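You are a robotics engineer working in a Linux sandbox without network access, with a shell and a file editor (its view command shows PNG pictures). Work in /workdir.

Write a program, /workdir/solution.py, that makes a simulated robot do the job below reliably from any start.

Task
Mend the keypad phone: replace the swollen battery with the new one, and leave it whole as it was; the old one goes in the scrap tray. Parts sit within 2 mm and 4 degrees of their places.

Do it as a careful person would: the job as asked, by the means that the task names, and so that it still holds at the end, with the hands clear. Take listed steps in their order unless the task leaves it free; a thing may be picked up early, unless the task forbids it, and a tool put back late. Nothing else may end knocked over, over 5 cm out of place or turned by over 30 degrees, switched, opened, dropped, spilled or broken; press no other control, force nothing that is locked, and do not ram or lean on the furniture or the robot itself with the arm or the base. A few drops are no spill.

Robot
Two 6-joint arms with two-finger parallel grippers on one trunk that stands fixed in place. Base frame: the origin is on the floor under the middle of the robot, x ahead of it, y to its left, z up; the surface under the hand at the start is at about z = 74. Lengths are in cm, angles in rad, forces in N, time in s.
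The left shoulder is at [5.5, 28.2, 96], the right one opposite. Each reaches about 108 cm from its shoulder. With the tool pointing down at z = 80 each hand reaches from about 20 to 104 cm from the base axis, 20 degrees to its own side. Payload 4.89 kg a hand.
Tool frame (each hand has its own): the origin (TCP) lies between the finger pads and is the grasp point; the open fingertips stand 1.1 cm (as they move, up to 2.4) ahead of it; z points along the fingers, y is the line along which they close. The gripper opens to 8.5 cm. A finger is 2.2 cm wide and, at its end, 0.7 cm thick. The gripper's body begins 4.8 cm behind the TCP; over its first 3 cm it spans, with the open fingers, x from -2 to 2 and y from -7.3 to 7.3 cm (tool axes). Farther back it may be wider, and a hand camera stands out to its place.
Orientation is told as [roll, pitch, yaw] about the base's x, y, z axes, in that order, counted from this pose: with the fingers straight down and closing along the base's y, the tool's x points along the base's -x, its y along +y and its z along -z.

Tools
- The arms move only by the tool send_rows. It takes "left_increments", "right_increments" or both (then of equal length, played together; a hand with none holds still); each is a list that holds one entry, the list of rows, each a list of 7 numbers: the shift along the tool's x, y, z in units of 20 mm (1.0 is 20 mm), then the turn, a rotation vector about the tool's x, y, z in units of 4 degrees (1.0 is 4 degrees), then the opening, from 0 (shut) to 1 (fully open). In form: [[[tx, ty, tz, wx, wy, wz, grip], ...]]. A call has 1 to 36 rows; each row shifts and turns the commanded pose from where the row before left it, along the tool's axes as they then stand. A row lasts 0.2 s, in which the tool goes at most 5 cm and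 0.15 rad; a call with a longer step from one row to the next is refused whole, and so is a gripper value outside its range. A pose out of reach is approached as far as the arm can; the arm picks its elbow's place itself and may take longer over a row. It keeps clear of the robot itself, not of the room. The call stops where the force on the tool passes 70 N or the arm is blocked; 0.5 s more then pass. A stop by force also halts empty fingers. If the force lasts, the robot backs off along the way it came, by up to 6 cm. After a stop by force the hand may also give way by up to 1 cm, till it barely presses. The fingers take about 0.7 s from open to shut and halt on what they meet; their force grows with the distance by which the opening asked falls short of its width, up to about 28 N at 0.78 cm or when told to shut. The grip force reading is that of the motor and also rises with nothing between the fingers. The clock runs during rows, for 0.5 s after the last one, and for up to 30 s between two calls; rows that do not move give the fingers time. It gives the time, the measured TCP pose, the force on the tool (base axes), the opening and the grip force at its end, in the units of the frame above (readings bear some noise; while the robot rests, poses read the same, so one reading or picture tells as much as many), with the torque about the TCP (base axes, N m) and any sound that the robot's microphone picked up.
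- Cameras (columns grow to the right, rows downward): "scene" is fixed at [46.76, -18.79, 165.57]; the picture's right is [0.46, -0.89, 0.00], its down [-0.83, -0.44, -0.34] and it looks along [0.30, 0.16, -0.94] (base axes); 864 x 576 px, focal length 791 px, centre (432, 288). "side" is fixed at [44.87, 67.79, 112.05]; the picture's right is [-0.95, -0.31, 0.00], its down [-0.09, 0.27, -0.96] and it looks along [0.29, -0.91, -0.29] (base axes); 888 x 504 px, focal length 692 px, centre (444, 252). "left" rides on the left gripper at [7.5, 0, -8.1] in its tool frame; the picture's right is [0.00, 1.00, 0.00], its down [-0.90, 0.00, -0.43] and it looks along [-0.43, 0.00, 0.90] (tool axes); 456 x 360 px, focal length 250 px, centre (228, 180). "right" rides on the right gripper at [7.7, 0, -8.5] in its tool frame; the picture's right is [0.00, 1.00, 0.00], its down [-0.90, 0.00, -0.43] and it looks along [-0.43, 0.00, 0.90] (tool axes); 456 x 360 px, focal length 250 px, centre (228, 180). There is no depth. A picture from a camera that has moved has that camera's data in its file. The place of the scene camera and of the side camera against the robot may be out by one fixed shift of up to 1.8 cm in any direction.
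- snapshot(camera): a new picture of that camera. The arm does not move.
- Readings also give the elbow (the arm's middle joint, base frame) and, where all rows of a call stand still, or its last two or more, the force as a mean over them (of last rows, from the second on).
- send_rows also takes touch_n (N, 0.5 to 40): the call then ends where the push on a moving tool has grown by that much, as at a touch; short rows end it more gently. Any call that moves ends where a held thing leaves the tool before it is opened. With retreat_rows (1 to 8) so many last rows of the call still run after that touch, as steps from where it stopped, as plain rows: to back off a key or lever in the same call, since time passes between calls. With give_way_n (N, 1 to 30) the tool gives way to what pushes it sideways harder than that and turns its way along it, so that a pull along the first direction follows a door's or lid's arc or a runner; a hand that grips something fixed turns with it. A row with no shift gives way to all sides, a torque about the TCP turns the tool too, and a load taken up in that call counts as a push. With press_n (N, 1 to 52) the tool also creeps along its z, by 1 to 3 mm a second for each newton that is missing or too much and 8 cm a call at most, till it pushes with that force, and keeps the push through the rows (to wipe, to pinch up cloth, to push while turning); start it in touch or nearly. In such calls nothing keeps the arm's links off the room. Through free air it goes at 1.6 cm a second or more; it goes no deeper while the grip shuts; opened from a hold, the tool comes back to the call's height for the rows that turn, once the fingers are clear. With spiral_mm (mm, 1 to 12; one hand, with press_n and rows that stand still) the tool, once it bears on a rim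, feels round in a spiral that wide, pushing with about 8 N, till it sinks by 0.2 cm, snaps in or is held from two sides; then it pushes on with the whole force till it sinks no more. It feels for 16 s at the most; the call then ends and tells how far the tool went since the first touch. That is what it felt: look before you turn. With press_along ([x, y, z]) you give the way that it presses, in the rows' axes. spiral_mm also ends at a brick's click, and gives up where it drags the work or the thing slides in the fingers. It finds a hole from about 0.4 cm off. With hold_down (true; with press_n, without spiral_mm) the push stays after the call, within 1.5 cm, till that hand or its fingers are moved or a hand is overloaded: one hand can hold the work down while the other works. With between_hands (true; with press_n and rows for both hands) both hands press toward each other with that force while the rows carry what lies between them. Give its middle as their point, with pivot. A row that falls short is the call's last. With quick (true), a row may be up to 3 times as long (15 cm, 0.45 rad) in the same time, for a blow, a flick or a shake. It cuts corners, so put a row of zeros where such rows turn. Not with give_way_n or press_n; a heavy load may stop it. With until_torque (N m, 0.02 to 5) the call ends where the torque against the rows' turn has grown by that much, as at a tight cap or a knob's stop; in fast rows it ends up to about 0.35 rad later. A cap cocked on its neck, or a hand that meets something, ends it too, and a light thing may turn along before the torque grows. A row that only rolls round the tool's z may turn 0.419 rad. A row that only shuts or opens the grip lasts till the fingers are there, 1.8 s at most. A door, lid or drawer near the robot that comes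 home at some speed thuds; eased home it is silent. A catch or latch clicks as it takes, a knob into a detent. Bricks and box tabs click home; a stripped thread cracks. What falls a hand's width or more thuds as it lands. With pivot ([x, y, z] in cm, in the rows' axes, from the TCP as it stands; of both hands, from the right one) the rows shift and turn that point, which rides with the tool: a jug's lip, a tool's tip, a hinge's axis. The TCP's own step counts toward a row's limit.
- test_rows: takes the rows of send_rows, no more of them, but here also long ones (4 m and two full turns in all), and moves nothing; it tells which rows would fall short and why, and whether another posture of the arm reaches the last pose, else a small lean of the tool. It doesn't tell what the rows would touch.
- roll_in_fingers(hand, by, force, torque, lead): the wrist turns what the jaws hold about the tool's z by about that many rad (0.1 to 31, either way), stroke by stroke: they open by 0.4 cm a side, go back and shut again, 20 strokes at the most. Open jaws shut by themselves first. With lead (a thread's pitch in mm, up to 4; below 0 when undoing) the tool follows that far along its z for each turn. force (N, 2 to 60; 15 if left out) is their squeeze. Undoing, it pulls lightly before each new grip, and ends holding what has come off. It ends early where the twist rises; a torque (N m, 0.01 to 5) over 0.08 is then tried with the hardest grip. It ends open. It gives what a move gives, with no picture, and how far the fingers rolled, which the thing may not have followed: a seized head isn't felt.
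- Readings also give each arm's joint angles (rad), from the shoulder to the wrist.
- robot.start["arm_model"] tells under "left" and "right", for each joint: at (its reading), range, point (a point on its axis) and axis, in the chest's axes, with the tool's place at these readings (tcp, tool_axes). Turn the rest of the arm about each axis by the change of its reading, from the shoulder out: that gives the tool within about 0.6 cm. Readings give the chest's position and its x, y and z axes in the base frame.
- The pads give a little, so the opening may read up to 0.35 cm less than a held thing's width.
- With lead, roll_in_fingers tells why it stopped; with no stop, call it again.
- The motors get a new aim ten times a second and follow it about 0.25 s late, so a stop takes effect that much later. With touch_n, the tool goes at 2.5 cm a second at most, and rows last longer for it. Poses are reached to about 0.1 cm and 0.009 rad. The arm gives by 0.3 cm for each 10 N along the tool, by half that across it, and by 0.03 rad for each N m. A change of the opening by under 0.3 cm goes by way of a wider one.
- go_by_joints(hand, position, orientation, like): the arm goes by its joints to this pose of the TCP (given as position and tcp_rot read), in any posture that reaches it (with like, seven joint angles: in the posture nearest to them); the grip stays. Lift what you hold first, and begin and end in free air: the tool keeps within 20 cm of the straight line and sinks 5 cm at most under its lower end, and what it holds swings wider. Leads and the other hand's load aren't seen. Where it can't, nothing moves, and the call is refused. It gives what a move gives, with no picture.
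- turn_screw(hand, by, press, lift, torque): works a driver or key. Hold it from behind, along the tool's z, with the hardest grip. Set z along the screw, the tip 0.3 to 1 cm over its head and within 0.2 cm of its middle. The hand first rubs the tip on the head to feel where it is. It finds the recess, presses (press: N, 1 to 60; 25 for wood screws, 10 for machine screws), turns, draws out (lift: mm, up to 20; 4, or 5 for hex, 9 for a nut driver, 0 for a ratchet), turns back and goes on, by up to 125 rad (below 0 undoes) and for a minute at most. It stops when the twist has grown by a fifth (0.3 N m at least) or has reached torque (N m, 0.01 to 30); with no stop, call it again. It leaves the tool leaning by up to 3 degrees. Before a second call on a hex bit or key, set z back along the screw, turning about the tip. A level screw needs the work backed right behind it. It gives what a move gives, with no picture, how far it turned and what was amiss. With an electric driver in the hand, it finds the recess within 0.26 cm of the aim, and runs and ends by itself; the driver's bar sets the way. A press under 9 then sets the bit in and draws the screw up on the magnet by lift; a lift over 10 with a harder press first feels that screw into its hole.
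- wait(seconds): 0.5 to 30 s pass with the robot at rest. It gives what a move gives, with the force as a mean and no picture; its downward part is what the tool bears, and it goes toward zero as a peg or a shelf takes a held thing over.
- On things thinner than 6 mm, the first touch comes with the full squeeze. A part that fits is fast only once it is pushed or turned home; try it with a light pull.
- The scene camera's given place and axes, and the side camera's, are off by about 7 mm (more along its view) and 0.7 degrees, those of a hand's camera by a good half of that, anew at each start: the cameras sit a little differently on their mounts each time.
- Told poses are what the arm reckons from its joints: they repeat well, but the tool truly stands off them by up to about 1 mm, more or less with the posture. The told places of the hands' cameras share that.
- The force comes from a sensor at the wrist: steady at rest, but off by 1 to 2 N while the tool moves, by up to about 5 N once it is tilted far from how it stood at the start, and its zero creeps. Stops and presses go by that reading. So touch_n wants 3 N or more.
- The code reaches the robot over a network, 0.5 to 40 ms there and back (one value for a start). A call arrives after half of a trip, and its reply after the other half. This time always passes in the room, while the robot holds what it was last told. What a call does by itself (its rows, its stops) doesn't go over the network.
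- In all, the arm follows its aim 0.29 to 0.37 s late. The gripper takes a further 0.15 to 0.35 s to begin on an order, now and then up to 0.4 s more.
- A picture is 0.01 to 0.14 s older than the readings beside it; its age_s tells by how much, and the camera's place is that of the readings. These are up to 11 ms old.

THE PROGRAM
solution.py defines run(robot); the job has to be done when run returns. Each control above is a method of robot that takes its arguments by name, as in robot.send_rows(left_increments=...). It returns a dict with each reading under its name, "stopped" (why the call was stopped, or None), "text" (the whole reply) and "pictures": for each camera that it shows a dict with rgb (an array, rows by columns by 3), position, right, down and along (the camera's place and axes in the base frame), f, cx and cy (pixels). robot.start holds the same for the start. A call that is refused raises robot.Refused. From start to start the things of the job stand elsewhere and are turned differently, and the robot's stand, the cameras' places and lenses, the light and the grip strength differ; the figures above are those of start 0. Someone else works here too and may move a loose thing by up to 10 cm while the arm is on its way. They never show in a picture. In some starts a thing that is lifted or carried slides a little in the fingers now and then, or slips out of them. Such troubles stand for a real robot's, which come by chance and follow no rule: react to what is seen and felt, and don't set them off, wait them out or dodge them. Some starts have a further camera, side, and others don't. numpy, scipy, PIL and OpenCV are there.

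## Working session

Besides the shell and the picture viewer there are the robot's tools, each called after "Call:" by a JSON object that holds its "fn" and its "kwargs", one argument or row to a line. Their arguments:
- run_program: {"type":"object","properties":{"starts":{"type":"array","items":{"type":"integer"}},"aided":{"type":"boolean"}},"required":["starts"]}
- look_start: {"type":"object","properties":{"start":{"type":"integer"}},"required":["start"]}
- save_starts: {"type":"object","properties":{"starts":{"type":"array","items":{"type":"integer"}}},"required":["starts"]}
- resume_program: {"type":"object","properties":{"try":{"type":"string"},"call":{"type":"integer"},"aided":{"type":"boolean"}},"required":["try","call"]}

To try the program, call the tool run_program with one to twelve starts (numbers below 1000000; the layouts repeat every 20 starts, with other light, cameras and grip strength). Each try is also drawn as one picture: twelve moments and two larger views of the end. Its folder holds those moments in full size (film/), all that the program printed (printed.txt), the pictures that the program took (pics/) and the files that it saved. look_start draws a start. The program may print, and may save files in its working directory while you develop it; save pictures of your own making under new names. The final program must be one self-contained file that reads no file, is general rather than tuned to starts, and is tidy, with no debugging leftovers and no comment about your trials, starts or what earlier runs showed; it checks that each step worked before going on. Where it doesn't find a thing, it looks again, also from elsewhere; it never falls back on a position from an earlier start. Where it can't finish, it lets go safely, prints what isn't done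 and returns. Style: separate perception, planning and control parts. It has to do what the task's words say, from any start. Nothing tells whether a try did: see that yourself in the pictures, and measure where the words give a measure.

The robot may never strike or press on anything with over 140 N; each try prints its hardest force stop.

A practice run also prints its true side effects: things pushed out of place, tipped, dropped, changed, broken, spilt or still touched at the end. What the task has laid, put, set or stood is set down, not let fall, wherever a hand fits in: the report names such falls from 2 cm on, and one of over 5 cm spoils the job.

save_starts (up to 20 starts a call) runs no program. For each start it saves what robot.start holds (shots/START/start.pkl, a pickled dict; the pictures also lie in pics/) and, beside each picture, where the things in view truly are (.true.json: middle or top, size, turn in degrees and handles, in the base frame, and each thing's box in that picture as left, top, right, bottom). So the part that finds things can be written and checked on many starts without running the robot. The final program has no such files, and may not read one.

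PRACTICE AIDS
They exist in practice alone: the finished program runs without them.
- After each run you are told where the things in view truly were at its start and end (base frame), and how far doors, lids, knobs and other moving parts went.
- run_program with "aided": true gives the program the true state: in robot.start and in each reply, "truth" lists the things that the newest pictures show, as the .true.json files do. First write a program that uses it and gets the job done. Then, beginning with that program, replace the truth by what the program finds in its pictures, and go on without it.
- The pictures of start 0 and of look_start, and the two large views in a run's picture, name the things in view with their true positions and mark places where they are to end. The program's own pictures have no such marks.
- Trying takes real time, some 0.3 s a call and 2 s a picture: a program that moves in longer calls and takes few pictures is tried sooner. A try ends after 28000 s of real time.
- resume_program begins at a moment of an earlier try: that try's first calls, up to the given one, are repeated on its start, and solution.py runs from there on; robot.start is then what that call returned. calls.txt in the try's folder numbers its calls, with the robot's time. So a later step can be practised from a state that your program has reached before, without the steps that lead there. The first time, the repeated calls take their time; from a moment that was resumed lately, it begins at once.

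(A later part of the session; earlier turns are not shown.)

```bash
cd /workdir; cat src/f_job.py
```

```text
# ======================================================================================
# The job
# ======================================================================================

ROUNDS = 10


class Unfinished(Exception):
    """The job cannot go on."""


Held = namedtuple('Held', 'thing in_hand')


class Workbench:
    """The two hands, the hand camera and what is known of the things on the mat."""

    def __init__(self, robot):
        self.robot = robot
        self.hand, self.helper = Arm(robot, 'right'), Arm(robot, 'left')
        self.table = TABLE_HEIGHT
        self.mat = None
        self.poses = {}
        self.held = None
        self.view = None
        self.new_battery_taken = False

    # ---- Looking ---------------------------------------------------------------------

    def balanced(self, view):
        colour = None if self.mat is None else self.mat.colour_in(view)
        if colour is not None:
            view.balance(colour)
        return view

    def look(self):
        """A picture of the hand camera. What the hand holds is measured, then masked."""
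        side = self.hand.side
        view = View(self.robot.snapshot(camera=side)['pictures'][side], self.hand.mount_error)
        for hull in finger_hulls(self.hand.width):
            view.block(self.hand.pose(hull))
        self.view = self.balanced(view)
        if self.held:
            thing, in_hand = self.held
            if thing is SEAL:
                thing = seal_of_width(self.hand.width)
            pose = None if thing is OLD_BATTERY else find_held(thing, view, self.hand.pose @ in_hand)
            if pose is not None:
                in_hand = self.hand.pose.inverse() @ pose
                self.held = self.held._replace(in_hand=in_hand)
            view.block((self.hand.pose @ in_hand)(body_corners(thing, 0.3)))
        return view

    def see(self, thing, view, anywhere=True):
        """Find a thing in a picture and remember where it is; None if it does not show."""
        guess = self.poses.get(thing.name) or Frame.level(z=self.supports(thing, Frame.level())[0])
        pose = find(thing, view, guess, lambda place: self.supports(thing, place),
                    self.mat if anywhere else None)
        if pose is not None:
            self.poses[thing.name] = pose
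        return pose

    def mask(self, thing):
        """Keep a thing that lies on another out of that one's measurement."""
        self.view.block(self.poses[thing.name](body_corners(thing, 0.15)))

    def search(self, thing):
        """Look around for a thing; a load is kept low for that, or else set down first."""
        around = self.poses.get(thing.name)
        if self.held:
            heading = heading_of(self.hand.aim)
            for pose in low_search_viewpoints(self.mat, around, heading, self.carry_height()):
                self.go(pose)
                if self.see(thing, self.look()) is not None:
                    return
            self.let_go()
            self.search(thing)
            raise Setback(f'the {thing.name} had to be searched for')
        for pose in search_viewpoints(self.mat, around):
            self.go(pose)
            if self.see(thing, self.look()) is not None:
                return
        raise Unfinished(f'the {thing.name} is nowhere to be seen')

    def inspect(self, thing, viewpoint_for=None):
        """Look at a thing from close by, following it if it is not where it was.

        If it keeps failing to show, as under glare, the hand steps a little aside.
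        """
        if thing.name not in self.poses:
            self.search(thing)
        steps_aside = [(0.0, 0.0), (0.0, 0.0), (2.5, 1.5), (-2.5, -1.5), (0.0, 0.0)]
        for _ in range(4):
            guess = self.poses[thing.name]
            hand = viewpoint_for(guess) if viewpoint_for else viewpoint(thing, guess, self.table)
            self.go(hand @ Frame.level(*steps_aside[0]))
            pose = self.see(thing, self.look())
            if pose is None:
                steps_aside.pop(0)
                self.search(thing)
            elif pose.distance(guess) < 1.2 and abs(wrap(pose.yaw - guess.yaw)) < 0.2:
                return pose
        raise Setback(f'the {thing.name} could not be measured')

    def supports(self, thing, place):
        """The heights at which a thing at this place may lie, the likeliest first."""
        heights = []
        if thing is NEW_BATTERY and not self.new_battery_taken:
            heights.append(self.table + PEDESTAL_HEIGHT)
        for base, height in ((COVER, COVER_SIZE[2]), (OPEN_PHONE, BAY_FLOOR), (TRAY, TRAY_FLOOR)):
            known = self.poses.get(base.name)
            if thing.name in LOOSE_PARTS and base is not thing and known is not None:
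                if outside_by(base, known, place.position) < 0:
                    is_askew = place.distance(known) > 0.6 or abs(wrap(place.yaw - known.yaw, math.pi)) > 0.2
                    heights.append(known.z + height + BAY_RIM * (base is OPEN_PHONE and is_askew))
        return heights + [self.table]

    # ---- Handling --------------------------------------------------------------------

    def go(self, pose):
        """Move the hand as near as it reaches: open if it is empty, else minding its load."""
        pose = within_reach(self.hand.side, pose)
        if not self.held:
            self.hand.travel(pose, FULLY_OPEN)
            return
        legs = [(pose, STEADY)]
        clear = self.carry_height()
        if self.hand.aim.z < clear - 0.2:
            legs.insert(0, (self.hand.aim.at_height(clear), 1.0))
        self.check_hold(self.hand.move(*legs, rest=1))

    def carry_height(self):
        """The TCP's height at which the load just clears everything on the mat."""
        thing, in_hand = self.held
        lowest = (self.hand.aim @ in_hand)(body_corners(thing))[:, 2].min()
        return self.table + CARRY_HEIGHT + self.hand.aim.z - lowest

    def grips(self, thing):
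        narrowest, widest = GRIPS[thing.name].widths
        return self.hand.is_squeezing and narrowest < self.hand.width < widest

    def check_hold(self, arrived=True):
        thing, in_hand = self.held
        if not arrived:
            self.hand.set_opening(GRIPS[thing.name].shut_to)
        if not self.grips(thing):
            self.held = None
            self.poses[thing.name] = (self.hand.pose @ in_hand).levelled(self.table + 0.5)
            raise Setback(f'the {thing.name} slipped from the fingers')
        if not arrived:
            raise Setback(f'the hand was stopped while it carried the {thing.name}')

    def take(self, thing, width=None):
        """Shut the fingers on a thing that has just been inspected.

        The height of a thing that lies askew is less sure, so the fingers then go deeper.
        """
        pose, grip = self.poses[thing.name], GRIPS[thing.name]
        width = width or np.mean(grip.widths)
        target = min((pose @ Frame.level(yaw=yaw) @ grasp(thing, width) for yaw in (0.0, math.pi)),
                     key=lambda hand: abs(wrap(hand.yaw - self.hand.aim.yaw)))
        deepest = target @ Frame.level(z=0.6 * lies_askew(pose))
        above = target @ Frame.level(z=target.z - self.hand.aim.z)
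        if not self.hand.move((above, SLOW), (deepest, SLOW), opening=grip.opening, touch_n=TOUCH):
            if self.hand.pose.z > target.z + 0.3:
                raise Setback(f'a finger met something beside the {thing.name}')
            growth = fingertip_reach(width) - fingertip_reach(grip.opening)
            self.hand.move((self.hand.aim.shifted((growth + 0.05) * UP), SLOW))
        self.hand.set_opening(grip.shut_to)
        if not self.grips(thing):
            raise Setback(f'the fingers did not shut on the {thing.name}')
        offset = (self.hand.pose.inverse() @ pose).position * [1, 0, 1]
        self.held = Held(thing, Frame(offset, target.axes.T @ pose.axes))
        self.new_battery_taken |= thing is NEW_BATTERY

    def holds_empty_seal(self):
        return self.held.thing is SEAL and self.hand.width < (EMPTY_SEAL_WIDTH + FILLED_SEAL_WIDTH) / 2

    def over(self, place):
        """The hand's pose that brings the load to this place."""
        return place @ self.held.in_hand.inverse()

    def peek(self, thing, place_on, reach):
        """With the load in hand, look past it at the thing that it is to go on."""
        def viewpoint_for(pose):
            hand = self.over(place_on(pose))
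            heading = heading_of(hand)
            ahead = reach * np.array([math.cos(heading), math.sin(heading), 0.0])
            return hand_pose(hand.position + ahead, heading).at_height(self.carry_height())
        return self.inspect(thing, viewpoint_for)

    def lower(self, place, approach=0.5):
        """Lower the load onto a place; gives the height over it at which it came to rest."""
        target = self.over(place)
        self.go(target.at_height(max(self.carry_height(), target.z + approach)))
        height = self.hand.feel_down(target, 0.5, approach)
        self.check_hold()
        return -0.5 if height is None else height

    def release(self):
        """Open the fingers; a squashed seal needs them wide apart to spring free."""
        thing, in_hand = self.held
        pose = self.hand.pose @ in_hand
        self.poses[thing.name] = pose.levelled(self.supports(thing, pose)[0])
        self.hand.set_opening(FULLY_OPEN if self.holds_empty_seal() else GRIPS[thing.name].opening)
        self.held = None
        self.hand.move((self.hand.aim.at_height(self.table + LOOK_HEIGHT), STEADY))

    def send_helper_aside(self):
        if not self.helper.is_aside:
            self.helper.back_off(10.0, 1.0)
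            self.helper.stand_aside()

    def swap_hands(self):
        self.let_go()
        self.hand.stand_aside()
        self.hand, self.helper = self.helper, self.hand

    def let_go(self):
        """Set down whatever is held where it is, and lift both hands off the work."""
        if self.held:
            self.hand.feel_down(self.hand.aim.at_height(self.table + 2.0), 0.0)
            self.release()
        elif self.hand.aim.z < self.table + LOOK_HEIGHT - 0.5:
            if self.hand.is_squeezing and self.hand.width > 1.0:
                self.hand.set_opening(min(FULLY_OPEN, self.hand.width + 2.5))
            self.hand.move((self.hand.aim.at_height(self.table + LOOK_HEIGHT), STEADY))
        self.send_helper_aside()


class Repair(Workbench):
    """The steps of the repair. Each looks first, and returns True once it sees its work done."""

    def __init__(self, robot):
        super().__init__(robot)
        self.fast = {COVER.name, SEAL.name}
        self.seal_is_empty = False

    def steps(self):
        return [('finding the things on the mat', self.survey),
                ('calibrating the hand camera', self.calibrate),
                ('taking the back cover off', self.take_cover_off),
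                ('loosening the seal', self.loosen_seal),
                ('taking the seal off the old battery', self.free_old_battery),
                ('putting the old battery in the scrap tray', self.scrap_old_battery),
                ('fitting the new battery', lambda: self.fit(NEW_BATTERY)),
                ('fitting the seal', lambda: self.fit(SEAL)),
                ('fitting the back cover', lambda: self.fit(COVER))]

    def survey(self):
        """Find the mat with the scene camera, map it from above and feel its height."""
        self.helper.stand_aside()
        self.mat = Mat.find(View(self.robot.snapshot(camera='scene')['pictures']['scene']))
        if self.mat is None:
            self.go(hand_pose([58.0, 0.0, 108.0], 0.0))
        else:
            middle = (self.mat.low + self.mat.high) / 2
            self.go(hand_pose([self.mat.low[0] + 11.0, middle[1], 106.0], 0.0))
        view = self.look()
        mapped = Mat.find(view)
        if mapped is not None and (self.mat is None or mapped.free.sum() > 0.8 * self.mat.free.sum()):
            self.mat = mapped
        if self.mat is None:
            raise Setback('the mat does not show')
        for thing in (CLOSED_PHONE, NEW_BATTERY, TRAY):
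            self.see(thing, self.balanced(view))
        if CLOSED_PHONE.name not in self.poses:
            self.search(CLOSED_PHONE)
        spot = self.free_place(COVER)
        target = hand_pose(spot.position + fingertip_reach(5.0) * UP, spot.yaw + math.pi)
        self.hand.travel(target.at_height(self.table + LOOK_HEIGHT), 5.0)
        height = self.hand.feel_down(target, 1.0)
        if height is not None and abs(height) < 0.6:
            self.table += height
            self.poses = {name: pose.shifted(height * UP) for name, pose in self.poses.items()}
        return True

    def free_place(self, part, others=(NEW_BATTERY, TRAY)):
        obstacles = [(thing, self.poses[thing.name]) for thing in (OPEN_PHONE, *others)
                     if thing.name in self.poses and thing is not part]
        phone = self.poses[OPEN_PHONE.name].levelled(self.table)
        return parking_place(part, self.mat, phone, obstacles, {'right', self.hand.side})

    def calibrate(self, model=CLOSED_PHONE):
        """Work out how the camera sits on the hand from several views of the phone."""
        phone = self.inspect(model).levelled(self.table)
        views = [self.view]
        for pose in calibration_viewpoints(phone, self.table):
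            self.go(pose)
            views.append(self.look())
        error = fit_mount_error(model, views, phone)
        if error is None:
            raise Setback('the views of the phone do not agree')
        self.hand.mount_error = error
        return True

    def lay_out(self, part):
        """Lay a part that has just been inspected flat on a free place near the phone."""
        self.take(part, EMPTY_SEAL_WIDTH if part is SEAL else None)
        self.lower(self.free_place(part, (COVER, SEAL, NEW_BATTERY, TRAY)))
        self.release()

    def fetch(self, part):
        """Have the left hand bring a part that lies beyond the reach of the right one."""
        self.swap_hands()
        try:
            if not self.hand.mount_error.any():
                self.calibrate(OPEN_PHONE)
            self.inspect(part)
            self.lay_out(part)
        finally:
            self.swap_hands()

    def take_cover_off(self):
        if COVER.name in self.fast:
            self.poses[COVER.name] = self.inspect(CLOSED_PHONE) @ IN_PHONE
        else:
            cover = self.inspect(COVER)
            if cover.distance(self.free_place(COVER)) < 1.5 and abs(cover.z - self.table) < 0.3 and cover.tilt < 0.05:
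                return True
        self.pick(COVER)
        self.poses.setdefault(SEAL.name, self.poses[OPEN_PHONE.name] @ IN_PHONE)
        place = self.free_place(COVER)
        if self.lower(place) > 0.4:
            self.mat.free &= outside_by(COVER, place, Mat.CELLS) > 0
        self.release()
        return False

    def pick(self, part):
        """Take a part that has just been inspected, wherever it lies."""
        if part is COVER and sits_in(self.poses[part.name], self.poses[OPEN_PHONE.name] @ IN_PHONE, 0.5):
            self.pull_out(COVER, [(1.5, 0.15)])
            self.send_helper_aside()
        else:
            self.take(part, EMPTY_SEAL_WIDTH if part is SEAL else None)

    def pull_out(self, part, pull):
        """Hold the phone down by its head, and pull a part out of its clips.

        The pull is a list of heights to go through, each with its row length.
        """
        model = CLOSED_PHONE if part is COVER else OPEN_PHONE
        phone = self.poses[model.name]
        hold = hold_down_pose(phone, self.mat)
        self.helper.travel(hold @ Frame.level(z=-10.0), 0.3)
        self.helper.move((hold.shifted(0.7 * UP), STEADY))
        now = self.see(model, self.look(), anywhere=False)
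        if now is None or now.distance(phone) > 0.3:
            raise Setback('the phone has been moved')
        if self.helper.feel_down(hold, 0.7, 0.7) is None:
            raise Setback("the left hand missed the phone's head")
        self.helper.bear_down()
        self.poses[part.name] = now.levelled(self.table) @ IN_PHONE
        self.take(part, FILLED_SEAL_WIDTH if part is SEAL else None)
        arrived = self.hand.move(*[(self.hand.aim.shifted(rise * UP), step) for rise, step in pull])
        if 'pop' in self.hand.heard:
            self.fast.discard(part.name)
        self.check_hold(arrived)
        if part.name in self.fast:
            raise Setback(f'the {part.name} did not come out of its clips')

    def inspect_seal(self, *others):
        """Inspect the seal and some other things, in one picture if they all show there."""
        self.inspect(SEAL)
        unseen = [thing for thing in others if self.see(thing, self.view) is None]
        if unseen:
            for thing in (*unseen, SEAL):
                self.inspect(thing)
        return [self.poses[thing.name] for thing in (SEAL, *others)]

    def loosen_seal(self):
        """Pull the seal out of its clips and leave it lying there."""
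        if SEAL.name in self.fast:
            self.inspect_seal(OPEN_PHONE)
            self.pull_out(SEAL, [(0.8, 0.2), (0.1, SLOW)])
            self.release()
            self.send_helper_aside()
        return True

    def free_old_battery(self):
        """Get the seal off the old battery, which comes along with it in any firm grip."""
        if OLD_BATTERY.name in self.poses and self.old_battery_is_bare():
            return True
        seal, phone, cover = self.inspect_seal(OPEN_PHONE, COVER)
        self.poses[OLD_BATTERY.name] = seal
        if lies_across(seal, phone) and not self.seal_is_empty:
            self.lift_seal_off(seal, phone, cover)
            return False
        if sits_in(seal, phone @ IN_PHONE, 0.5):
            self.poses[SEAL.name] = along_sight(SEAL, self.view, seal, phone.z + BAY_FLOOR + BAY_RIM / 2)
        self.take(SEAL, FILLED_SEAL_WIDTH)
        self.seal_is_empty = self.holds_empty_seal()
        if self.seal_is_empty:
            self.lower(cover @ ACROSS_COVER)
        else:
            del self.poses[OLD_BATTERY.name]
            self.lay_seal_across(phone)
        self.release()
        return False

    def old_battery_is_bare(self):
        if self.seal_is_empty:
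            self.inspect(OLD_BATTERY)
        else:
            self.go(viewpoint(OLD_BATTERY, self.poses[OLD_BATTERY.name], self.table))
            if self.see(OLD_BATTERY, self.look()) is None:
                return False
        seal = self.see(SEAL, self.view)
        return seal is None or gap_between(SEAL, seal, OLD_BATTERY, self.poses[OLD_BATTERY.name]) > 1.3

    def lay_seal_across(self, phone):
        """The filled seal creeps out of the fingers as it hangs, so it goes low and briefly."""
        start, target = self.hand.aim, self.over(phone @ ACROSS_PHONE)
        if start.distance(target) < 3.0:
            legs = [(start.at_height(max(start.z + 0.1, target.z) + 0.55), SLOW)]
        else:
            clear = self.carry_height()
            legs = [(start.at_height(clear), 1.0), (target.at_height(clear), 3.0)]
        self.check_hold(self.hand.move(*legs, (target.shifted(0.35 * UP), 1.0), (target, SLOW), rest=1))

    def lift_seal_off(self, seal, phone, cover):
        """Take the seal so lightly by its ends that the battery stays, and lay it on the cover.

        The fingers reach down past the phone's sides, so that it cannot slip off their tips.
        """
        reach = fingertip_reach(LIGHT_GRIP_OPENING)
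        start = phone @ hand_pose([phone.inverse()(seal.position)[0], 0.0, ACROSS_PHONE.z], math.pi)
        end = cover @ hand_pose(ACROSS_COVER.position, math.pi)
        start, end = (pose.shifted((reach - LIGHT_GRIP_DEPTH) * UP) for pose in (start, end))
        self.hand.travel(start.at_height(self.table + LOOK_HEIGHT), 7.5)
        if not self.hand.move((start, SLOW), touch_n=TOUCH):
            raise Setback('a finger met something beside the phone')
        self.hand.set_opening(LIGHT_GRIP_OPENING)
        clear = self.table + TRAY_SIZE[2] + 0.2 + reach
        self.hand.move((start.at_height(clear), 1.2), (end.at_height(clear), FAST), (end.shifted(1.1 * UP), STEADY))
        self.hand.feel_down(self.hand.aim.at_height(end.z), 0.0, 0.2)
        self.hand.set_opening(7.5)
        self.poses[SEAL.name] = self.hand.aim.at_height(end.z) @ start.inverse() @ seal
        self.hand.move((self.hand.aim.at_height(self.table + LOOK_HEIGHT), STEADY))

    def scrap_old_battery(self):
        battery = self.inspect(OLD_BATTERY)
        if battery.z < self.table + 0.8:
            self.mask(OLD_BATTERY)
            tray = self.see(TRAY, self.view)
            if tray and outside_by(TRAY, tray, battery(body_corners(OLD_BATTERY))).max() < 0:
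                return True
        self.take(OLD_BATTERY)

        def in_tray(tray):
            places = [tray @ Frame.level(z=TRAY_FLOOR, yaw=k * math.pi / 2) for k in range(4)]
            return min(places, key=lambda place: abs(heading_of(self.over(place))))

        self.lower(in_tray(self.peek(TRAY, in_tray, 2.0)))
        self.release()
        return False

    def fit(self, part):
        """Put a part into the phone, or make sure of it if it lies there."""
        pose = self.inspect(part)
        if self.lies_in_place(part):
            if part.name in self.fast:
                return True
            if self.press_home(part):
                self.fast.add(part.name)
                return False
            pose = self.inspect(part)
        self.fast.discard(part.name)
        if overreach('right', pose.position) > 0:
            self.fetch(part)
        elif lies_askew(pose):
            self.lay_out(part)
        else:
            self.pick(part)
            self.insert(part)
        return False

    def lies_in_place(self, part):
        """Whether a part that has just been inspected lies where it belongs in the phone."""
        pose, is_fast = self.poses[part.name], part.name in self.fast
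        if abs(pose.z - self.table - BAY_FLOOR) > 0.5 or pose.distance(self.poses[OPEN_PHONE.name]) > 11.0:
            return False
        model = CLOSED_PHONE if part is COVER else OPEN_PHONE
        if part is not COVER:
            self.mask(part)
        phone = self.see(model, self.view) or (self.inspect(model) if is_fast else None)
        slack = 0.2 if part is NEW_BATTERY else 0.8 if is_fast else 0.35
        return phone is not None and sits_in(pose, phone @ IN_PHONE, slack)

    def insert(self, part):
        """Lower the held part into the phone, trying around the aim if it lands on a rim."""
        for dx, dy in ((0, 0), (0, 0), (0.08, 0), (0, 0.08), (0, -0.08), (-0.08, 0)):
            phone = self.peek(OPEN_PHONE, lambda pose: pose @ IN_PHONE, 4.3)
            height = self.lower(phone @ IN_PHONE @ Frame.level(dx, dy), 1.3 if part is COVER else 0.9)
            if part is SEAL:
                break
            if 'snap' in self.hand.heard or (part is NEW_BATTERY and -0.1 < height < 0.17):
                self.fast.add(part.name)
                break
        self.release()

    def press_home(self, part):
        """Press a part down with one fingertip; True if it snaps in or lies at its depth."""
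        top = self.poses[OPEN_PHONE.name] @ IN_PHONE @ Frame.level(z=part.size[2])
        target = press_pose(top, self.poses.get(TRAY.name))
        self.hand.travel(target.at_height(self.table + LOOK_HEIGHT), PRESS_OPENING)
        height = self.hand.feel_down(target, 0.5, 0.6)
        home = 'snap' in self.hand.heard or (height is not None and height < 0.06)
        self.hand.move((self.hand.aim.at_height(self.table + LOOK_HEIGHT), 1.0))
        return home

    def pursue(self, step):
        for _ in range(ROUNDS):
            try:
                if step():
                    return
            except Setback as setback:
                print(f'Trying again: {setback}.')
                self.let_go()
        raise Unfinished('it failed too often')

    def withdraw(self):
        self.let_go()
        self.hand.travel(self.hand.aim.at_height(max(self.hand.aim.z, self.table + 20.0)))


def run(robot):
    repair = Repair(robot)
    steps = repair.steps()
    for number, (name, step) in enumerate(steps):
        try:
            repair.pursue(step)
        except (Unfinished, Setback, robot.Refused) as trouble:
            print(f'Stopped at {name}: {trouble}.')
            print('Not done: ' + '; '.join(name for name, _ in steps[number:]) + '.')
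            break
    else:
        print('The phone has its new battery and is closed; the old one is in the scrap tray.')
    try:
        repair.withdraw()
    except (Setback, robot.Refused) as trouble:
        print(f'The hands could not be withdrawn all the way: {trouble}.')
```

```bash
cd /workdir; for d in runs/05[2-8]_*; do echo -n "$d: "; grep -o "heard: .*" $d/log.txt | sed 's/heard: //' | tr '\n' ';'; echo; done; cat dev/trace.py; cat dev/ed.py; cat dev/sm.py
```

```text
runs/052_start15: pop;pop;snap | stopped in row 17 TOUCH;snap | stopped in row 18 TOUCH;
runs/052_start2: pop;pop;snap | stopped in row 17 TOUCH;snap | stopped in row 19 TOUCH;
runs/052_start3: pop;pop;
runs/052_start9: pop;pop;snap | stopped in row 18 TOUCH;snap | stopped in row 18 TOUCH;
runs/053_start3: 
runs/054_start3: 
runs/055_start10: pop;pop;snap | stopped in row 17 TOUCH;snap | stopped in row 17 TOUCH;
runs/055_start3: pop;pop;snap | stopped in row 16 TOUCH;snap | stopped in row 17 TOUCH;
runs/055_start4: pop;pop;snap | stopped in row 16 TOUCH;snap | stopped in row 17 TOUCH;
runs/055_start5: pop;pop;snap | stopped in row 17 TOUCH;snap | stopped in row 18 TOUCH;
runs/055_start7: pop;pop;snap | stopped in row 16 TOUCH;snap | stopped in row 17 TOUCH;
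runs/055_start8: pop | stops so far: 1, the hardest at 70 N;pop | stops so far: 1, the hardest at 70 N;snap | stops so far: 1, the hardest at 70 N | stopped in row 16 TOUCH;snap | stops so far: 1, the hardest at 70 N | stopped in row 18 TOUCH;
runs/056_start11: pop;pop;snap | stopped in row 17 TOUCH;snap | stopped in row 18 TOUCH;
runs/056_start13: pop;pop;snap | stopped in row 16 TOUCH;snap | stopped in row 18 TOUCH;
runs/056_start14: pop;pop;snap | stopped in row 16 TOUCH;snap | stopped in row 19 TOUCH;
runs/056_start16: pop;pop;snap | stopped in row 16 TOUCH;snap | stopped in row 17 TOUCH;pop;snap | stopped in row 18 TOUCH;pop;snap | stopped in row 17 TOUCH;pop;snap | stopped in row 17 TOUCH;pop;snap | stopped in row 18 TOUCH;pop;snap | stopped in row 17 TOUCH;pop;snap | stopped in row 18 TOUCH;pop;snap | stopped in row 18 TOUCH;pop;snap | stopped in row 18 TOUCH;pop;snap | stopped in row 18 TOUCH;
runs/056_start17: pop;pop;snap | stopped in row 16 TOUCH;snap | stopped in row 17 TOUCH;
runs/056_start18: 
runs/057_start18: pop;snap | stopped in row 6 TOUCH;snap;pop;snap | stopped in row 6 TOUCH;snap;pop;snap | stopped in row 6 TOUCH;snap;pop;
runs/058_start0: pop;pop;
runs/058_start1: pop;pop;
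runs/058_start12: pop;pop;
runs/058_start16: pop;pop;
runs/058_start17: pop;pop;
runs/058_start18: pop;pop;


# ---------------- development tracing (not part of the solution) ----------------
import pickle, time as _time, traceback
np.set_printoptions(precision=2, suppress=True, linewidth=200)
_print = print
def _log(*a):
    with open('log.txt', 'a') as f: _print(*a, file=f)
def print(*a): _print(*a); _log('##', *a)
_NAMES = {'phone':'keypad phone','back cover':'yellow back cover','seal':'battery seal','new battery':'new battery','old battery':'swollen battery','scrap tray':'scrap tray'}
class _Proxy:
    def __init__(s, robot): s.r = robot; s.start = robot.start; s.Refused = robot.Refused; s.n = 0; s.truth = {}; s.clock = 0; s.last = robot.start
    def _t(s, r):
        t = r.get('truth')
        if isinstance(t, dict): t = t.get('things', t)
        if t: s.truth = {x['name']: x for x in t}
    def send_rows(s, **k):
        r = s.r.send_rows(**k); s.n += 1; s._t(r); s.last = r
        side = 'left' if 'left_increments' in k else 'right'
        extra = [e for e in r['text'].split('chest axes')[-1].split('\n')[1:] if 'truth' not in e]
        o = ','.join(x for x in k if 'incr' not in x)
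        _log(f"   {s.n} [{r['clock']:.1f}] {side[0]} n={len(k[side+'_increments'][0])} {o} p={np.array(r[side+'_position'])} F={np.array(r[side+'_force'])} w={r[side+'_grip_width']} gf={r[side+'_grip_force']}", ' | '.join(e.replace("the force on the tool changed by as much as was asked; the commanded pose now lies on the row's line, as far along as the tool got",'TOUCH').replace('(right hand): ','').replace('(left hand): ','')[:200] for e in extra))
        return r
    def snapshot(s, camera):
        r = s.r.snapshot(camera=camera); s.n += 1; s._t(r)
        _log(f'   {s.n} snap {camera}')
        J = _JOB[0]
        pickle.dump(dict(pic=r['pictures'][camera], truth=s.truth, hand=(J.hand.pose.position, J.hand.pose.axes), width=J.hand.width, mount=J.hand.mount_error, table=J.table,
                         held=J.held and (J.held.thing.name, J.held.in_hand.position, J.held.in_hand.axes), mat=J.mat and (J.mat.low, J.mat.high),
                         poses={k: (v.position, v.axes) for k, v in J.poses.items()}), open(f's{s.n:03d}.pkl', 'wb'))
        return r
_JOB = []
_find = find; _find_held = find_held
def _report(thing, p, what):
    t = _JOB[0].robot.truth.get(_NAMES[thing.name]); e = ''
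    if p is not None:
        e = f'{p.position} yaw {math.degrees(p.yaw):.1f} tilt {math.degrees(p.tilt):.1f}'
        if t:
            T = Frame.level(*t['centre'][:2], t['foot_top_z'][0], math.radians(t['yaw'])) @ Frame.level(1.4*(thing.name == 'phone'))
            e += f"  ERR {T.inverse()(p.position)} {wrap(math.degrees(p.yaw-T.yaw), 90 if thing is TRAY else 360):+.1f} true tilt {t.get('tilt')}"
    elif t: e = f"None (true {t['centre']} {t['yaw']} t{t.get('tilt')})"
    _log(f'      {what} {thing.name}: {e or None} q={_Q}')
    return p
def find(thing, *a):
    _Q.clear(); return _report(thing, _find(thing, *a), 'find')
def find_held(thing, view, guess):
    _Q.clear(); p = _find_held(thing, view, guess)
    return _report(thing, p, 'held' + ('' if p is None else str(guess.inverse()(p.position))))
_Q = []
_fit_edges = fit_edges
def fit_edges(*a):
    f = _fit_edges(*a); _Q.append(round(float(f.quality), 2)); return f
_fme = fit_mount_error
def fit_mount_error(*a):
    _Q.clear(); e = _fme(*a); _log('      CAL', _Q, e is not None and np.round(e*[1,1,1,57.3,57.3,57.3], 3)); return e
_init = Repair.__init__
def _new_init(self, robot):
    _JOB[:] = [self]; _init(self, robot)
Repair.__init__ = _new_init
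def _logged(cls, name):
    f = getattr(cls, name)
    def g(self, *a, **k):
        _log(f'{name}', *[x.name for x in a if isinstance(x, Thing)])
        r = f(self, *a, **k)
        if name in ('lower', 'press_home', 'survey'): _log(f'   -> {name}', r, f'table {self.table:.2f}' if name == 'survey' else '')
        return r
    setattr(cls, name, g)
for _n in ('survey','calibrate','take_cover_off','pull_out','loosen_seal','free_old_battery','lift_seal_off','lay_seal_across','scrap_old_battery','fit','insert','press_home','take','lower','search','let_go','fetch','lay_out'): _logged(Repair, _n)
_run = run
def run(robot):
    try: _run(_Proxy(robot))
    except Exception: traceback.print_exc(); print(traceback.format_exc()); _log(traceback.format_exc())
def sub(path, old, new, count=1):
    path = '/workdir/src/'+path if '/' not in path else path
    s = open(path).read(); assert old in s, 'NOT FOUND: '+old[:80]; open(path,'w').write(s.replace(old, new, count))
def between(path, start, end, new):
    path = '/workdir/src/'+path if '/' not in path else path
    s = open(path).read(); a = s.index(start); b = s.index(end, a) if end else len(s); open(path,'w').write(s[:a]+new+s[b:])
B, C, D, E, F = 'b_parts.py', 'c_perception.py', 'd_planning.py', 'e_control.py', 'f_job.py'
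import sys, re, glob
# one line per run: steps, touch heights, sounds, stops, setbacks
for pat in sys.argv[1:]:
  for d in sorted(glob.glob(f'/workdir/runs/{pat}*'), key=lambda s:int(s.split('start')[-1])):
    out=[]; n=0
    short={'take_cover_off':'COV','loosen_seal':'LOO','free_old_battery':'FREE','lay_seal_across':'across','lift_seal_off':'liftoff','scrap_old_battery':'SCRAP','fit new battery':'NB','fit seal':'SE','fit back cover':'BC','press_home':'press','fetch':'fetch','lay_out':'layout','search':'search'}
    for l in open(d+'/log.txt'):
        m=re.match(r'\s+(\d+) ',l)
        if m: n=int(m.group(1))
        for k,v in short.items():
            if l.startswith(k): out.append(v)
        if '-> lower' in l: out.append('%.2f'%float(l.split()[2]))
        if 'heard' in l: out.append('<'+l.split('heard')[1].strip(': \n').replace('a ','')[:14]+'>')
        if 'left the tool' in l: out.append(f'!left@{n}')
        if 'stopped in' in l and 'TOUCH' not in l and 'left the tool' not in l: out.append(f'!STOP@{n}')
        if l.startswith('##') and 'has its new' not in l: out.append(f'[@{n} '+l[3:].strip().replace('Trying again: ','')+']')
    print(d.split('/')[-1], ' '.join(out))
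```

```bash
cd /workdir; cat src/a_geometry.py src/b_parts.py src/d_planning.py
```

```text
"""Replace the swollen battery of a keypad phone.

The left hand holds the phone down while the right one pulls the back cover off and loosens
the rubber seal. The old battery sticks in the seal, so both are laid across the phone, and
the seal is lifted off onto the cover with a light grip. The old battery goes to the scrap
tray, and the new battery, the seal and the cover go into the phone in that order.

Lengths are in cm, angles in rad, forces in N.
"""
import copy
import math
from collections import namedtuple

import cv2
import numpy as np
from scipy.optimize import least_squares
from scipy.spatial.transform import Rotation

# ======================================================================================
# Geometry
# ======================================================================================

UP = np.array([0.0, 0.0, 1.0])
FINGERS_DOWN = np.diag([-1.0, 1.0, -1.0])
FULLY_OPEN = 8.5
TABLE_HEIGHT = 74.0


def turn(vector):
    return Rotation.from_rotvec(vector).as_matrix()


def turn_vector(matrix):
    return Rotation.from_matrix(matrix).as_rotvec()


def wrap(angle, period=2 * math.pi):
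    return (angle + period / 2) % period - period / 2


class Frame:
    """A rigid pose. `a @ b` chains two poses, `a(points)` maps points out of the frame."""

    def __init__(self, position, axes):
        self.position = np.array(position, float)
        self.axes = np.array(axes, float)

    @classmethod
    def level(cls, x=0.0, y=0.0, z=0.0, yaw=0.0):
        return cls([x, y, z], turn(yaw * UP))

    def __matmul__(self, other):
        return Frame(self(other.position), self.axes @ other.axes)

    def __call__(self, points):
        return np.asarray(points) @ self.axes.T + self.position

    def inverse(self):
        return Frame(-self.axes.T @ self.position, self.axes.T)

    def shifted(self, offset):
        return Frame(self.position + offset, self.axes)

    def at_height(self, z):
        return self.shifted((z - self.z) * UP)

    def levelled(self, z):
        return Frame.level(*self.position[:2], z, self.yaw)

    def distance(self, other):
        """Distance in the plane of the table."""
        return float(np.linalg.norm((self.position - other.position)[:2]))

    @property
    def z(self):
        return float(self.position[2])

    @property
    def yaw(self):
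        return math.atan2(self.axes[1, 0], self.axes[0, 0])

    @property
    def tilt(self):
        return math.acos(min(1.0, abs(self.axes[2, 2])))


def fingertip_reach(opening):
    """How far the fingertips stand ahead of the TCP; the finger links swing on an arc."""
    return math.sqrt(5.715 ** 2 - (opening / 2 - 0.49) ** 2) - 3.245


def grid(xs, ys, zs):
    return np.array([[x, y, z] for x in xs for y in ys for z in zs], float)


def finger_hulls(opening):
    """Corner points, in the tool frame, that enclose each finger and its links."""
    tip, inner = fingertip_reach(opening), opening / 2
    pad = grid((-1.25, 1.25), (inner - 0.1, inner + 1.0), (tip + 0.2, tip - 4.0))
    base = grid((-1.5, 1.5), (inner - 0.1, inner + 1.6), (tip - 3.8, tip - 6.0))
    knuckle = grid((-1.5, 1.5), (inner + 1.4, inner + 3.1), (tip - 4.7, tip - 6.0))
    root = grid((-2.1, 2.1), (0.8, 7.0), (-6.6, -7.2))
    parts = [pad, np.vstack([base, knuckle]), np.vstack([knuckle, base[1::2], root])]
    return [part * [1, side, 1] for part in parts for side in (-1, 1)]


# ======================================================================================
# The things of the job
#
# A thing's frame lies in the middle of its underside, with x running from the phone's
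# head to its foot. The phone's own frame lies under the middle of its battery bay.
# ======================================================================================

# Points that show (or do not show) a colour; they find a thing roughly. The points come
# in layers of height, and it is enough if one layer agrees.
Patch = namedtuple('Patch', 'layers colour present')
# Points along an edge of a face that is `colour`; they place a thing exactly. An edge
# with a wall of the same colour below it is seen at the wall's foot from that side.
Edge = namedtuple('Edge', 'points outward wall colour')
Thing = namedtuple('Thing', 'name size symmetric patches edges')

SIDES = {'head': (-1, 0), 'foot': (1, 0), 'left': (0, 1), 'right': (0, -1)}


def area(xs, ys, z, colour, present=True, count=5):
    points = grid(np.linspace(*xs, count + 1), np.linspace(*ys, count), [z])
    return Patch([points], colour, present)


def border(xs, ys, zs, margin, colour, present):
    """A ring of points around a rectangle; a negative margin puts it inside."""
    xs, ys = (xs[0] - margin, xs[1] + margin), (ys[0] - margin, ys[1] + margin)
    layers = [np.vstack([grid(np.linspace(*xs, 9)[1:-1], ys, [z]),
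                         grid(xs, np.linspace(*ys, 7)[1:-1], [z])]) for z in zs]
    return Patch(layers, colour, present)


def outline(xs, ys, z, colour, wall=0.0, corner=0.2, sides=tuple(SIDES)):
    edges = []
    for side in sides:
        nx, ny = SIDES[side]
        low, high = ys if nx else xs
        inset = min(corner, (high - low) / 2)
        run = np.linspace(low + inset, high - inset, 1 + int((high - low - 2 * inset) / 0.25))
        points = grid([xs[nx > 0]], run, [z]) if nx else grid(run, [ys[ny > 0]], [z])
        edges.append(Edge(points, np.array([nx, ny, 0.0]), wall, colour))
    return edges


def span(length):
    return -length / 2, length / 2


def plain_patches(size, colour):
    """Patches for a box that is all of one colour."""
    xs, ys, top = span(size[0]), span(size[1]), size[2]
    return [area(span(size[0] * 0.7), span(size[1] * 0.7), top, colour),
            border(xs, ys, [top], -0.3, colour, True),
            border(xs, ys, [0.0, top], 0.4, colour, False)]


COVER_SIZE = (9.6, 5.4, 1.05)
SEAL_SIZE = (6.3, 4.3, 0.9)
BATTERY_SIZE = (5.6, 3.6, 0.6)
TRAY_SIZE = (13.0, 11.0, 2.4)
TRAY_FLOOR = 0.4
PEDESTAL_HEIGHT = 1.3
BAY_FLOOR = 1.0
BAY_RIM = 0.2
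PHONE_TOP = BAY_FLOOR + COVER_SIZE[2]
PHONE_SIZE = (12.4, 5.4, PHONE_TOP)
PHONE_X, PHONE_Y = (-7.6, 4.8), span(5.4)
HEAD_X = (-7.6, -4.8)
CONTACT_X, CONTACT_Y = (-2.73, -1.99), (-1.56, -0.07)


def stripe_edges(z):
    return [edge for x in range(-3, 4)
            for edge in outline((x - 0.12, x + 0.12), span(3.6), z, 'dark')]


def battery_contact():
    return area((CONTACT_X[0] + 0.2, CONTACT_X[1] - 0.2), (CONTACT_Y[0] + 0.2, CONTACT_Y[1] - 0.2),
                BATTERY_SIZE[2], 'yellow', count=3)


HEAD_PATCH = area((-7.2, -5.2), span(4.4), PHONE_TOP, 'dark')
HEAD_EDGES = outline(HEAD_X, PHONE_Y, PHONE_TOP - 0.1, 'dark', PHONE_TOP - 0.2, 0.8,
                     ('head', 'left', 'right'))

CLOSED_PHONE = Thing(
    'phone', PHONE_SIZE, False,
    [area(span(7.0), span(4.0), PHONE_TOP, 'yellow'), HEAD_PATCH,
     border(span(9.6), PHONE_Y, [PHONE_TOP], -0.3, 'yellow', True),
     border(span(9.6), PHONE_Y, [BAY_FLOOR, PHONE_TOP], 0.4, 'yellow', False)],
    stripe_edges(PHONE_TOP) + HEAD_EDGES
    + outline(span(9.6), PHONE_Y, PHONE_TOP - 0.1, 'yellow', 0.95, 0.8, ('left', 'right')))

OPEN_PHONE = Thing(
    'phone', PHONE_SIZE, False,
    [HEAD_PATCH, border(span(9.6), PHONE_Y, [BAY_FLOOR], -0.17, 'dark', True),
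     border(PHONE_X, PHONE_Y, [0.0, PHONE_TOP], 0.5, 'dark', False)],
    HEAD_EDGES
    + outline(span(9.6), PHONE_Y, BAY_FLOOR - 0.1, 'dark', 0.8, 0.8, ('foot', 'left', 'right'))
    + outline(span(8.86), span(4.63), BAY_FLOOR, 'light', 0.0, 1.2, ('head', 'left', 'right')))

COVER = Thing(
    'back cover', COVER_SIZE, True, plain_patches(COVER_SIZE, 'yellow'),
    stripe_edges(COVER_SIZE[2])
    + outline(span(9.6), span(5.4), COVER_SIZE[2] - 0.1, 'yellow', 0.95, 0.8))


def seal_of_width(width):
    """The seal is soft: between the fingers it is as narrow as their opening."""
    length, _, height = SEAL_SIZE
    return Thing('seal', (length, width, height), True,
                 plain_patches((length, width, height), 'orange'),
                 outline(span(length), span(width + 0.02), height - 0.02, 'orange', height - 0.02, 0.5))


SEAL = seal_of_width(SEAL_SIZE[1])

NEW_BATTERY = Thing(
    'new battery', BATTERY_SIZE, False,
    [battery_contact(), border(span(5.6), span(3.6), [0.6], -0.3, 'blue', True),
     border(span(5.6), span(3.6), [0.6], 0.4, 'blue', False)],
    outline(span(5.47), span(3.47), 0.6, 'blue')
    + outline(CONTACT_X, CONTACT_Y, 0.6, 'yellow'))

OLD_BATTERY = Thing(
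    'old battery', BATTERY_SIZE, False,
    [battery_contact(), area((-1.4, 2.0), span(2.0), 0.6, 'stain'),
     area((-2.6, -2.2), (0.3, 1.5), 0.6, 'grey', count=3),
     area((-1.7, 2.4), span(2.8), 0.6, 'grey')],
    outline(CONTACT_X, CONTACT_Y, 0.6, 'yellow'))

TRAY = Thing(
    'scrap tray', TRAY_SIZE, True, plain_patches(TRAY_SIZE, 'red'),
    outline(span(13.0), span(11.0), TRAY_SIZE[2] - 0.1, 'red', 1.5, 1.2))

LOOSE_PARTS = (COVER.name, SEAL.name, NEW_BATTERY.name, OLD_BATTERY.name)


def body_corners(thing, margin=0.0):
    length, width, height = thing.size
    xs = PHONE_X if thing.name == 'phone' else span(length)
    return grid((xs[0] - margin, xs[1] + margin), span(width + 2 * margin), (0.0, height))


# ======================================================================================
# Planning
# ======================================================================================

# How a thing is taken: the hand's heading against the thing's length, the openings to come
# with and to shut to, the height of the fingertips over its underside, and the widths that
# mean "held". Fingers that shut fully on the soft seal can get caught in it.
Grip = namedtuple('Grip', 'heading opening shut_to tip_height widths')

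COVER_GRIP = Grip(math.pi, 7.0, 0.0, 0.25, (5.1, 5.7))
SEAL_GRIP = Grip(math.pi, 5.5, 3.0, 0.12, (2.5, 4.5))
NEW_BATTERY_GRIP = Grip(math.pi, 5.0, 0.0, 0.14, (3.3, 3.9))
OLD_BATTERY_GRIP = Grip(-math.pi / 2, 6.6, 0.0, 0.1, (5.3, 5.9))
GRIPS = {COVER.name: COVER_GRIP, SEAL.name: SEAL_GRIP, NEW_BATTERY.name: NEW_BATTERY_GRIP,
         OLD_BATTERY.name: OLD_BATTERY_GRIP}

# How wide the seal is in the fingers, without and with the battery in it.
EMPTY_SEAL_WIDTH, FILLED_SEAL_WIDTH = 3.1, 3.8
# Held by its ends with this opening, and with the fingertips this far below its underside,
# the seal leaves the battery behind.
LIGHT_GRIP_OPENING, LIGHT_GRIP_DEPTH = 6.16, 0.9

IN_PHONE = Frame.level(z=BAY_FLOOR)
ACROSS_PHONE = Frame.level(z=BAY_FLOOR + BAY_RIM, yaw=-math.pi / 2)
ACROSS_COVER = Frame.level(z=COVER_SIZE[2], yaw=-math.pi / 2)

LOOK_HEIGHT = 7.0
CARRY_HEIGHT = 2.9
HELPER_LEAN = 0.5
PRESS_OPENING = 5.3

# For each arm: the upright axis that it swings about, the heading in the middle of its
# wrist's range, and where its hand waits.
ARM_AXIS = {'left': np.array([6.0, 42.0]), 'right': np.array([6.0, -42.0])}
MIDDLE_HEADING = {'left': -0.45, 'right': 0.45}
WAITING_PLACE = {'left': (45.0, 52.0, 102.0), 'right': (50.0, -42.0, 102.0)}


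def hand_pose(position, heading):
    """The hand with its fingers down; its camera looks along the heading."""
    return Frame(position, turn(heading * UP) @ FINGERS_DOWN)


def heading_of(hand):
    return wrap(hand.yaw + math.pi)


def overreach(side, positions):
    """How far places lie beyond the reach of a hand whose fingers point down."""
    limit = np.interp(positions[..., 2], [81.0, 106.0], [90.0, 83.0])
    return np.linalg.norm(positions[..., :2] - ARM_AXIS[side], axis=-1) - limit


def within_reach(side, pose):
    inward = np.append(ARM_AXIS[side] - pose.position[:2], 0.0)
    return pose.shifted(max(0.0, overreach(side, pose.position)) * inward / np.linalg.norm(inward))


def grasp(thing, width):
    """The hand's pose in the thing's frame once the fingers have shut to this width."""
    grip = GRIPS[thing.name]
    return hand_pose((grip.tip_height + fingertip_reach(width)) * UP, grip.heading)


def viewpoint(thing, pose, table):
    """From here the hand camera sees the thing as it will be grasped."""
    heading = pose.yaw + GRIPS.get(thing.name, COVER_GRIP).heading
    if thing is OLD_BATTERY or thing is TRAY:
        heading = MIDDLE_HEADING['right'] + wrap(heading - MIDDLE_HEADING['right'], math.pi)
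    return hand_pose([*pose.position[:2], table + LOOK_HEIGHT], heading)


def calibration_viewpoints(phone, table):
    """Poses that see the phone from several sides, heights and offsets."""
    toward_robot = -phone.axes[:, 1] * np.sign(phone.axes[0, 1])
    middle, heading = phone.at_height(table).position, phone.yaw + math.pi
    return [hand_pose(middle + 10 * UP + 7 * toward_robot - 3 * phone.axes[:, 0], heading),
            hand_pose(middle + 11 * UP - 2 * phone.axes[:, 0], heading - 2.3),
            hand_pose(middle + 8 * UP - phone.axes[:, 0], heading - 1.3)]


def search_viewpoints(mat, around):
    """Wider and wider views: first around the last known place, then all over the mat."""
    z = TABLE_HEIGHT + 20
    low, high = mat.low + [12, 8, 0], mat.high - [6, 8, 0]
    if around is not None:
        for ahead, heading in ((3.0, 0.0), (11.0, 0.0), (0.0, 1.3)):
            x, y, _ = np.clip(around.position + [ahead, 0, 0], low, high)
            yield hand_pose([x, y, z], heading)
    for heading in (0.0, 0.9):
        for x in np.linspace(low[0], high[0], 3):
            for y in (0.8 * high[1] + 0.2 * low[1], 0.2 * high[1] + 0.8 * low[1]):
                yield hand_pose([x, y, z], heading)


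def low_search_viewpoints(mat, around, heading, z):
    """Views around the last known place for a hand that has to stay low over the mat."""
    for ahead, aside in ((10, 0), (10, -7), (3, -8), (-4, -6), (-4, 6), (3, 8), (10, 7)):
        place = around.position + turn(heading * UP) @ [ahead, aside, 0.0]
        x, y, _ = np.clip(place, mat.low + [-3, 0, 0], mat.high - [5, 3, 0])
        yield hand_pose([x, y, z], heading)


def outside_by(thing, pose, points):
    """How far the points lie outside of the thing's outline; negative inside."""
    corners = body_corners(thing)[:, :2]
    local = pose.inverse()(points)[..., :2]
    return np.maximum(corners.min(axis=0) - local, local - corners.max(axis=0)).max(axis=-1)


def gap_between(thing, pose, other, other_pose):
    length, width, _ = other.size
    points = grid(np.linspace(*span(length), 7), np.linspace(*span(width), 5), [0.0])
    return outside_by(thing, pose, other_pose(points)).min()


def parking_place(thing, mat, phone, obstacles, sides):
    """A free place near the phone, in reach of these arms, for a thing and the fingers around it."""
    free = mat.free.copy()
    for obstacle, pose in obstacles:
        free &= outside_by(obstacle, pose, Mat.CELLS) > 0.5
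    room = cv2.distanceTransform(np.uint8(free), cv2.DIST_L2, 5) * Mat.CELL
    footprint = grid(np.linspace(*span(thing.size[0] + 1.6), 9), np.linspace(*span(thing.size[1] + 3.8), 7), [0.0])
    places = mat.points(1.0)
    places = places[np.all([overreach(side, places) < -3.0 for side in sides], axis=0)]
    options = []
    for askew in np.radians([0, 25, -25, 50, -50]):
        yaw = phone.yaw + askew
        points = places[:, None] + footprint @ turn(yaw * UP).T
        cells = np.round((points - Mat.CELLS[0, 0]) / Mat.CELL).astype(int)
        clearance = room[np.clip(cells[..., 0], 0, len(room) - 1),
                         np.clip(cells[..., 1], 0, room.shape[1] - 1)].min(axis=1)
        merit = (np.minimum(clearance, 2.0) - 0.8 * abs(askew)
                 - 0.05 * np.linalg.norm(places - phone.position, axis=1) - 10 * (clearance == 0))
        best = np.argmax(merit)
        options.append((merit[best], Frame.level(*places[best, :2], phone.z, yaw)))
    return max(options, key=lambda option: option[0])[1]


def hold_down_pose(phone, mat):
    """The helper's fingertips on the phone's head, the hand leaning away from the cover.

    It swings aside where it would reach the leaflet that stands behind the mat.
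    """
    head = phone([np.mean(HEAD_X) + 0.25, 0.0, PHONE_TOP])
    outward = wrap(phone.yaw + math.pi)
    for swing in np.radians([0, 10, 20, 30, 40]):
        lean = outward + swing
        camera_x = head[0] + 14.3 * math.cos(lean) + 3.0 * abs(math.sin(lean))
        if camera_x < mat.high[0] + 3.0 and lean > 0.85:
            break
    axes = turn((lean - math.pi) * UP) @ turn([0.0, -HELPER_LEAN, 0.0]) @ FINGERS_DOWN
    head = head - 0.4 * swing * phone.axes[:, 0]
    return Frame(head - fingertip_reach(0.0) * axes[:, 2] + 1.1 * math.sin(HELPER_LEAN) * UP, axes)


def press_pose(top, tray):
    """One fingertip on this pose, the other beside the phone: on the robot's side if it can."""
    across = top.axes[:, 1] * -np.sign(top.axes[0, 1])
    half = PRESS_OPENING / 2 + 0.35
    if tray is not None and outside_by(TRAY, tray, top.position + 2 * half * across) < 1.8:
        across = -across
    position = top.position + half * across + fingertip_reach(PRESS_OPENING) * UP
    return hand_pose(position, top.yaw + math.pi)


def lies_askew(pose):
    """Whether a thing was measured in free space, not lying level on a known support."""
    return pose.tilt > 0.001


def lies_across(seal, phone):
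    """Whether both ends of the seal stand out over the phone's sides."""
    offset = (phone @ ACROSS_PHONE).inverse() @ seal
    return (abs(offset.position[0]) < 0.4 and abs(offset.position[1]) < 2.0
            and abs(wrap(offset.yaw, math.pi)) < 0.15 and seal.tilt < 0.1)


def sits_in(pose, place, slack):
    return (pose.distance(place) < slack and abs(wrap(pose.yaw - place.yaw)) < 0.3 * slack
            and abs(pose.z - place.z) < 0.5 and pose.tilt < 0.1)
```

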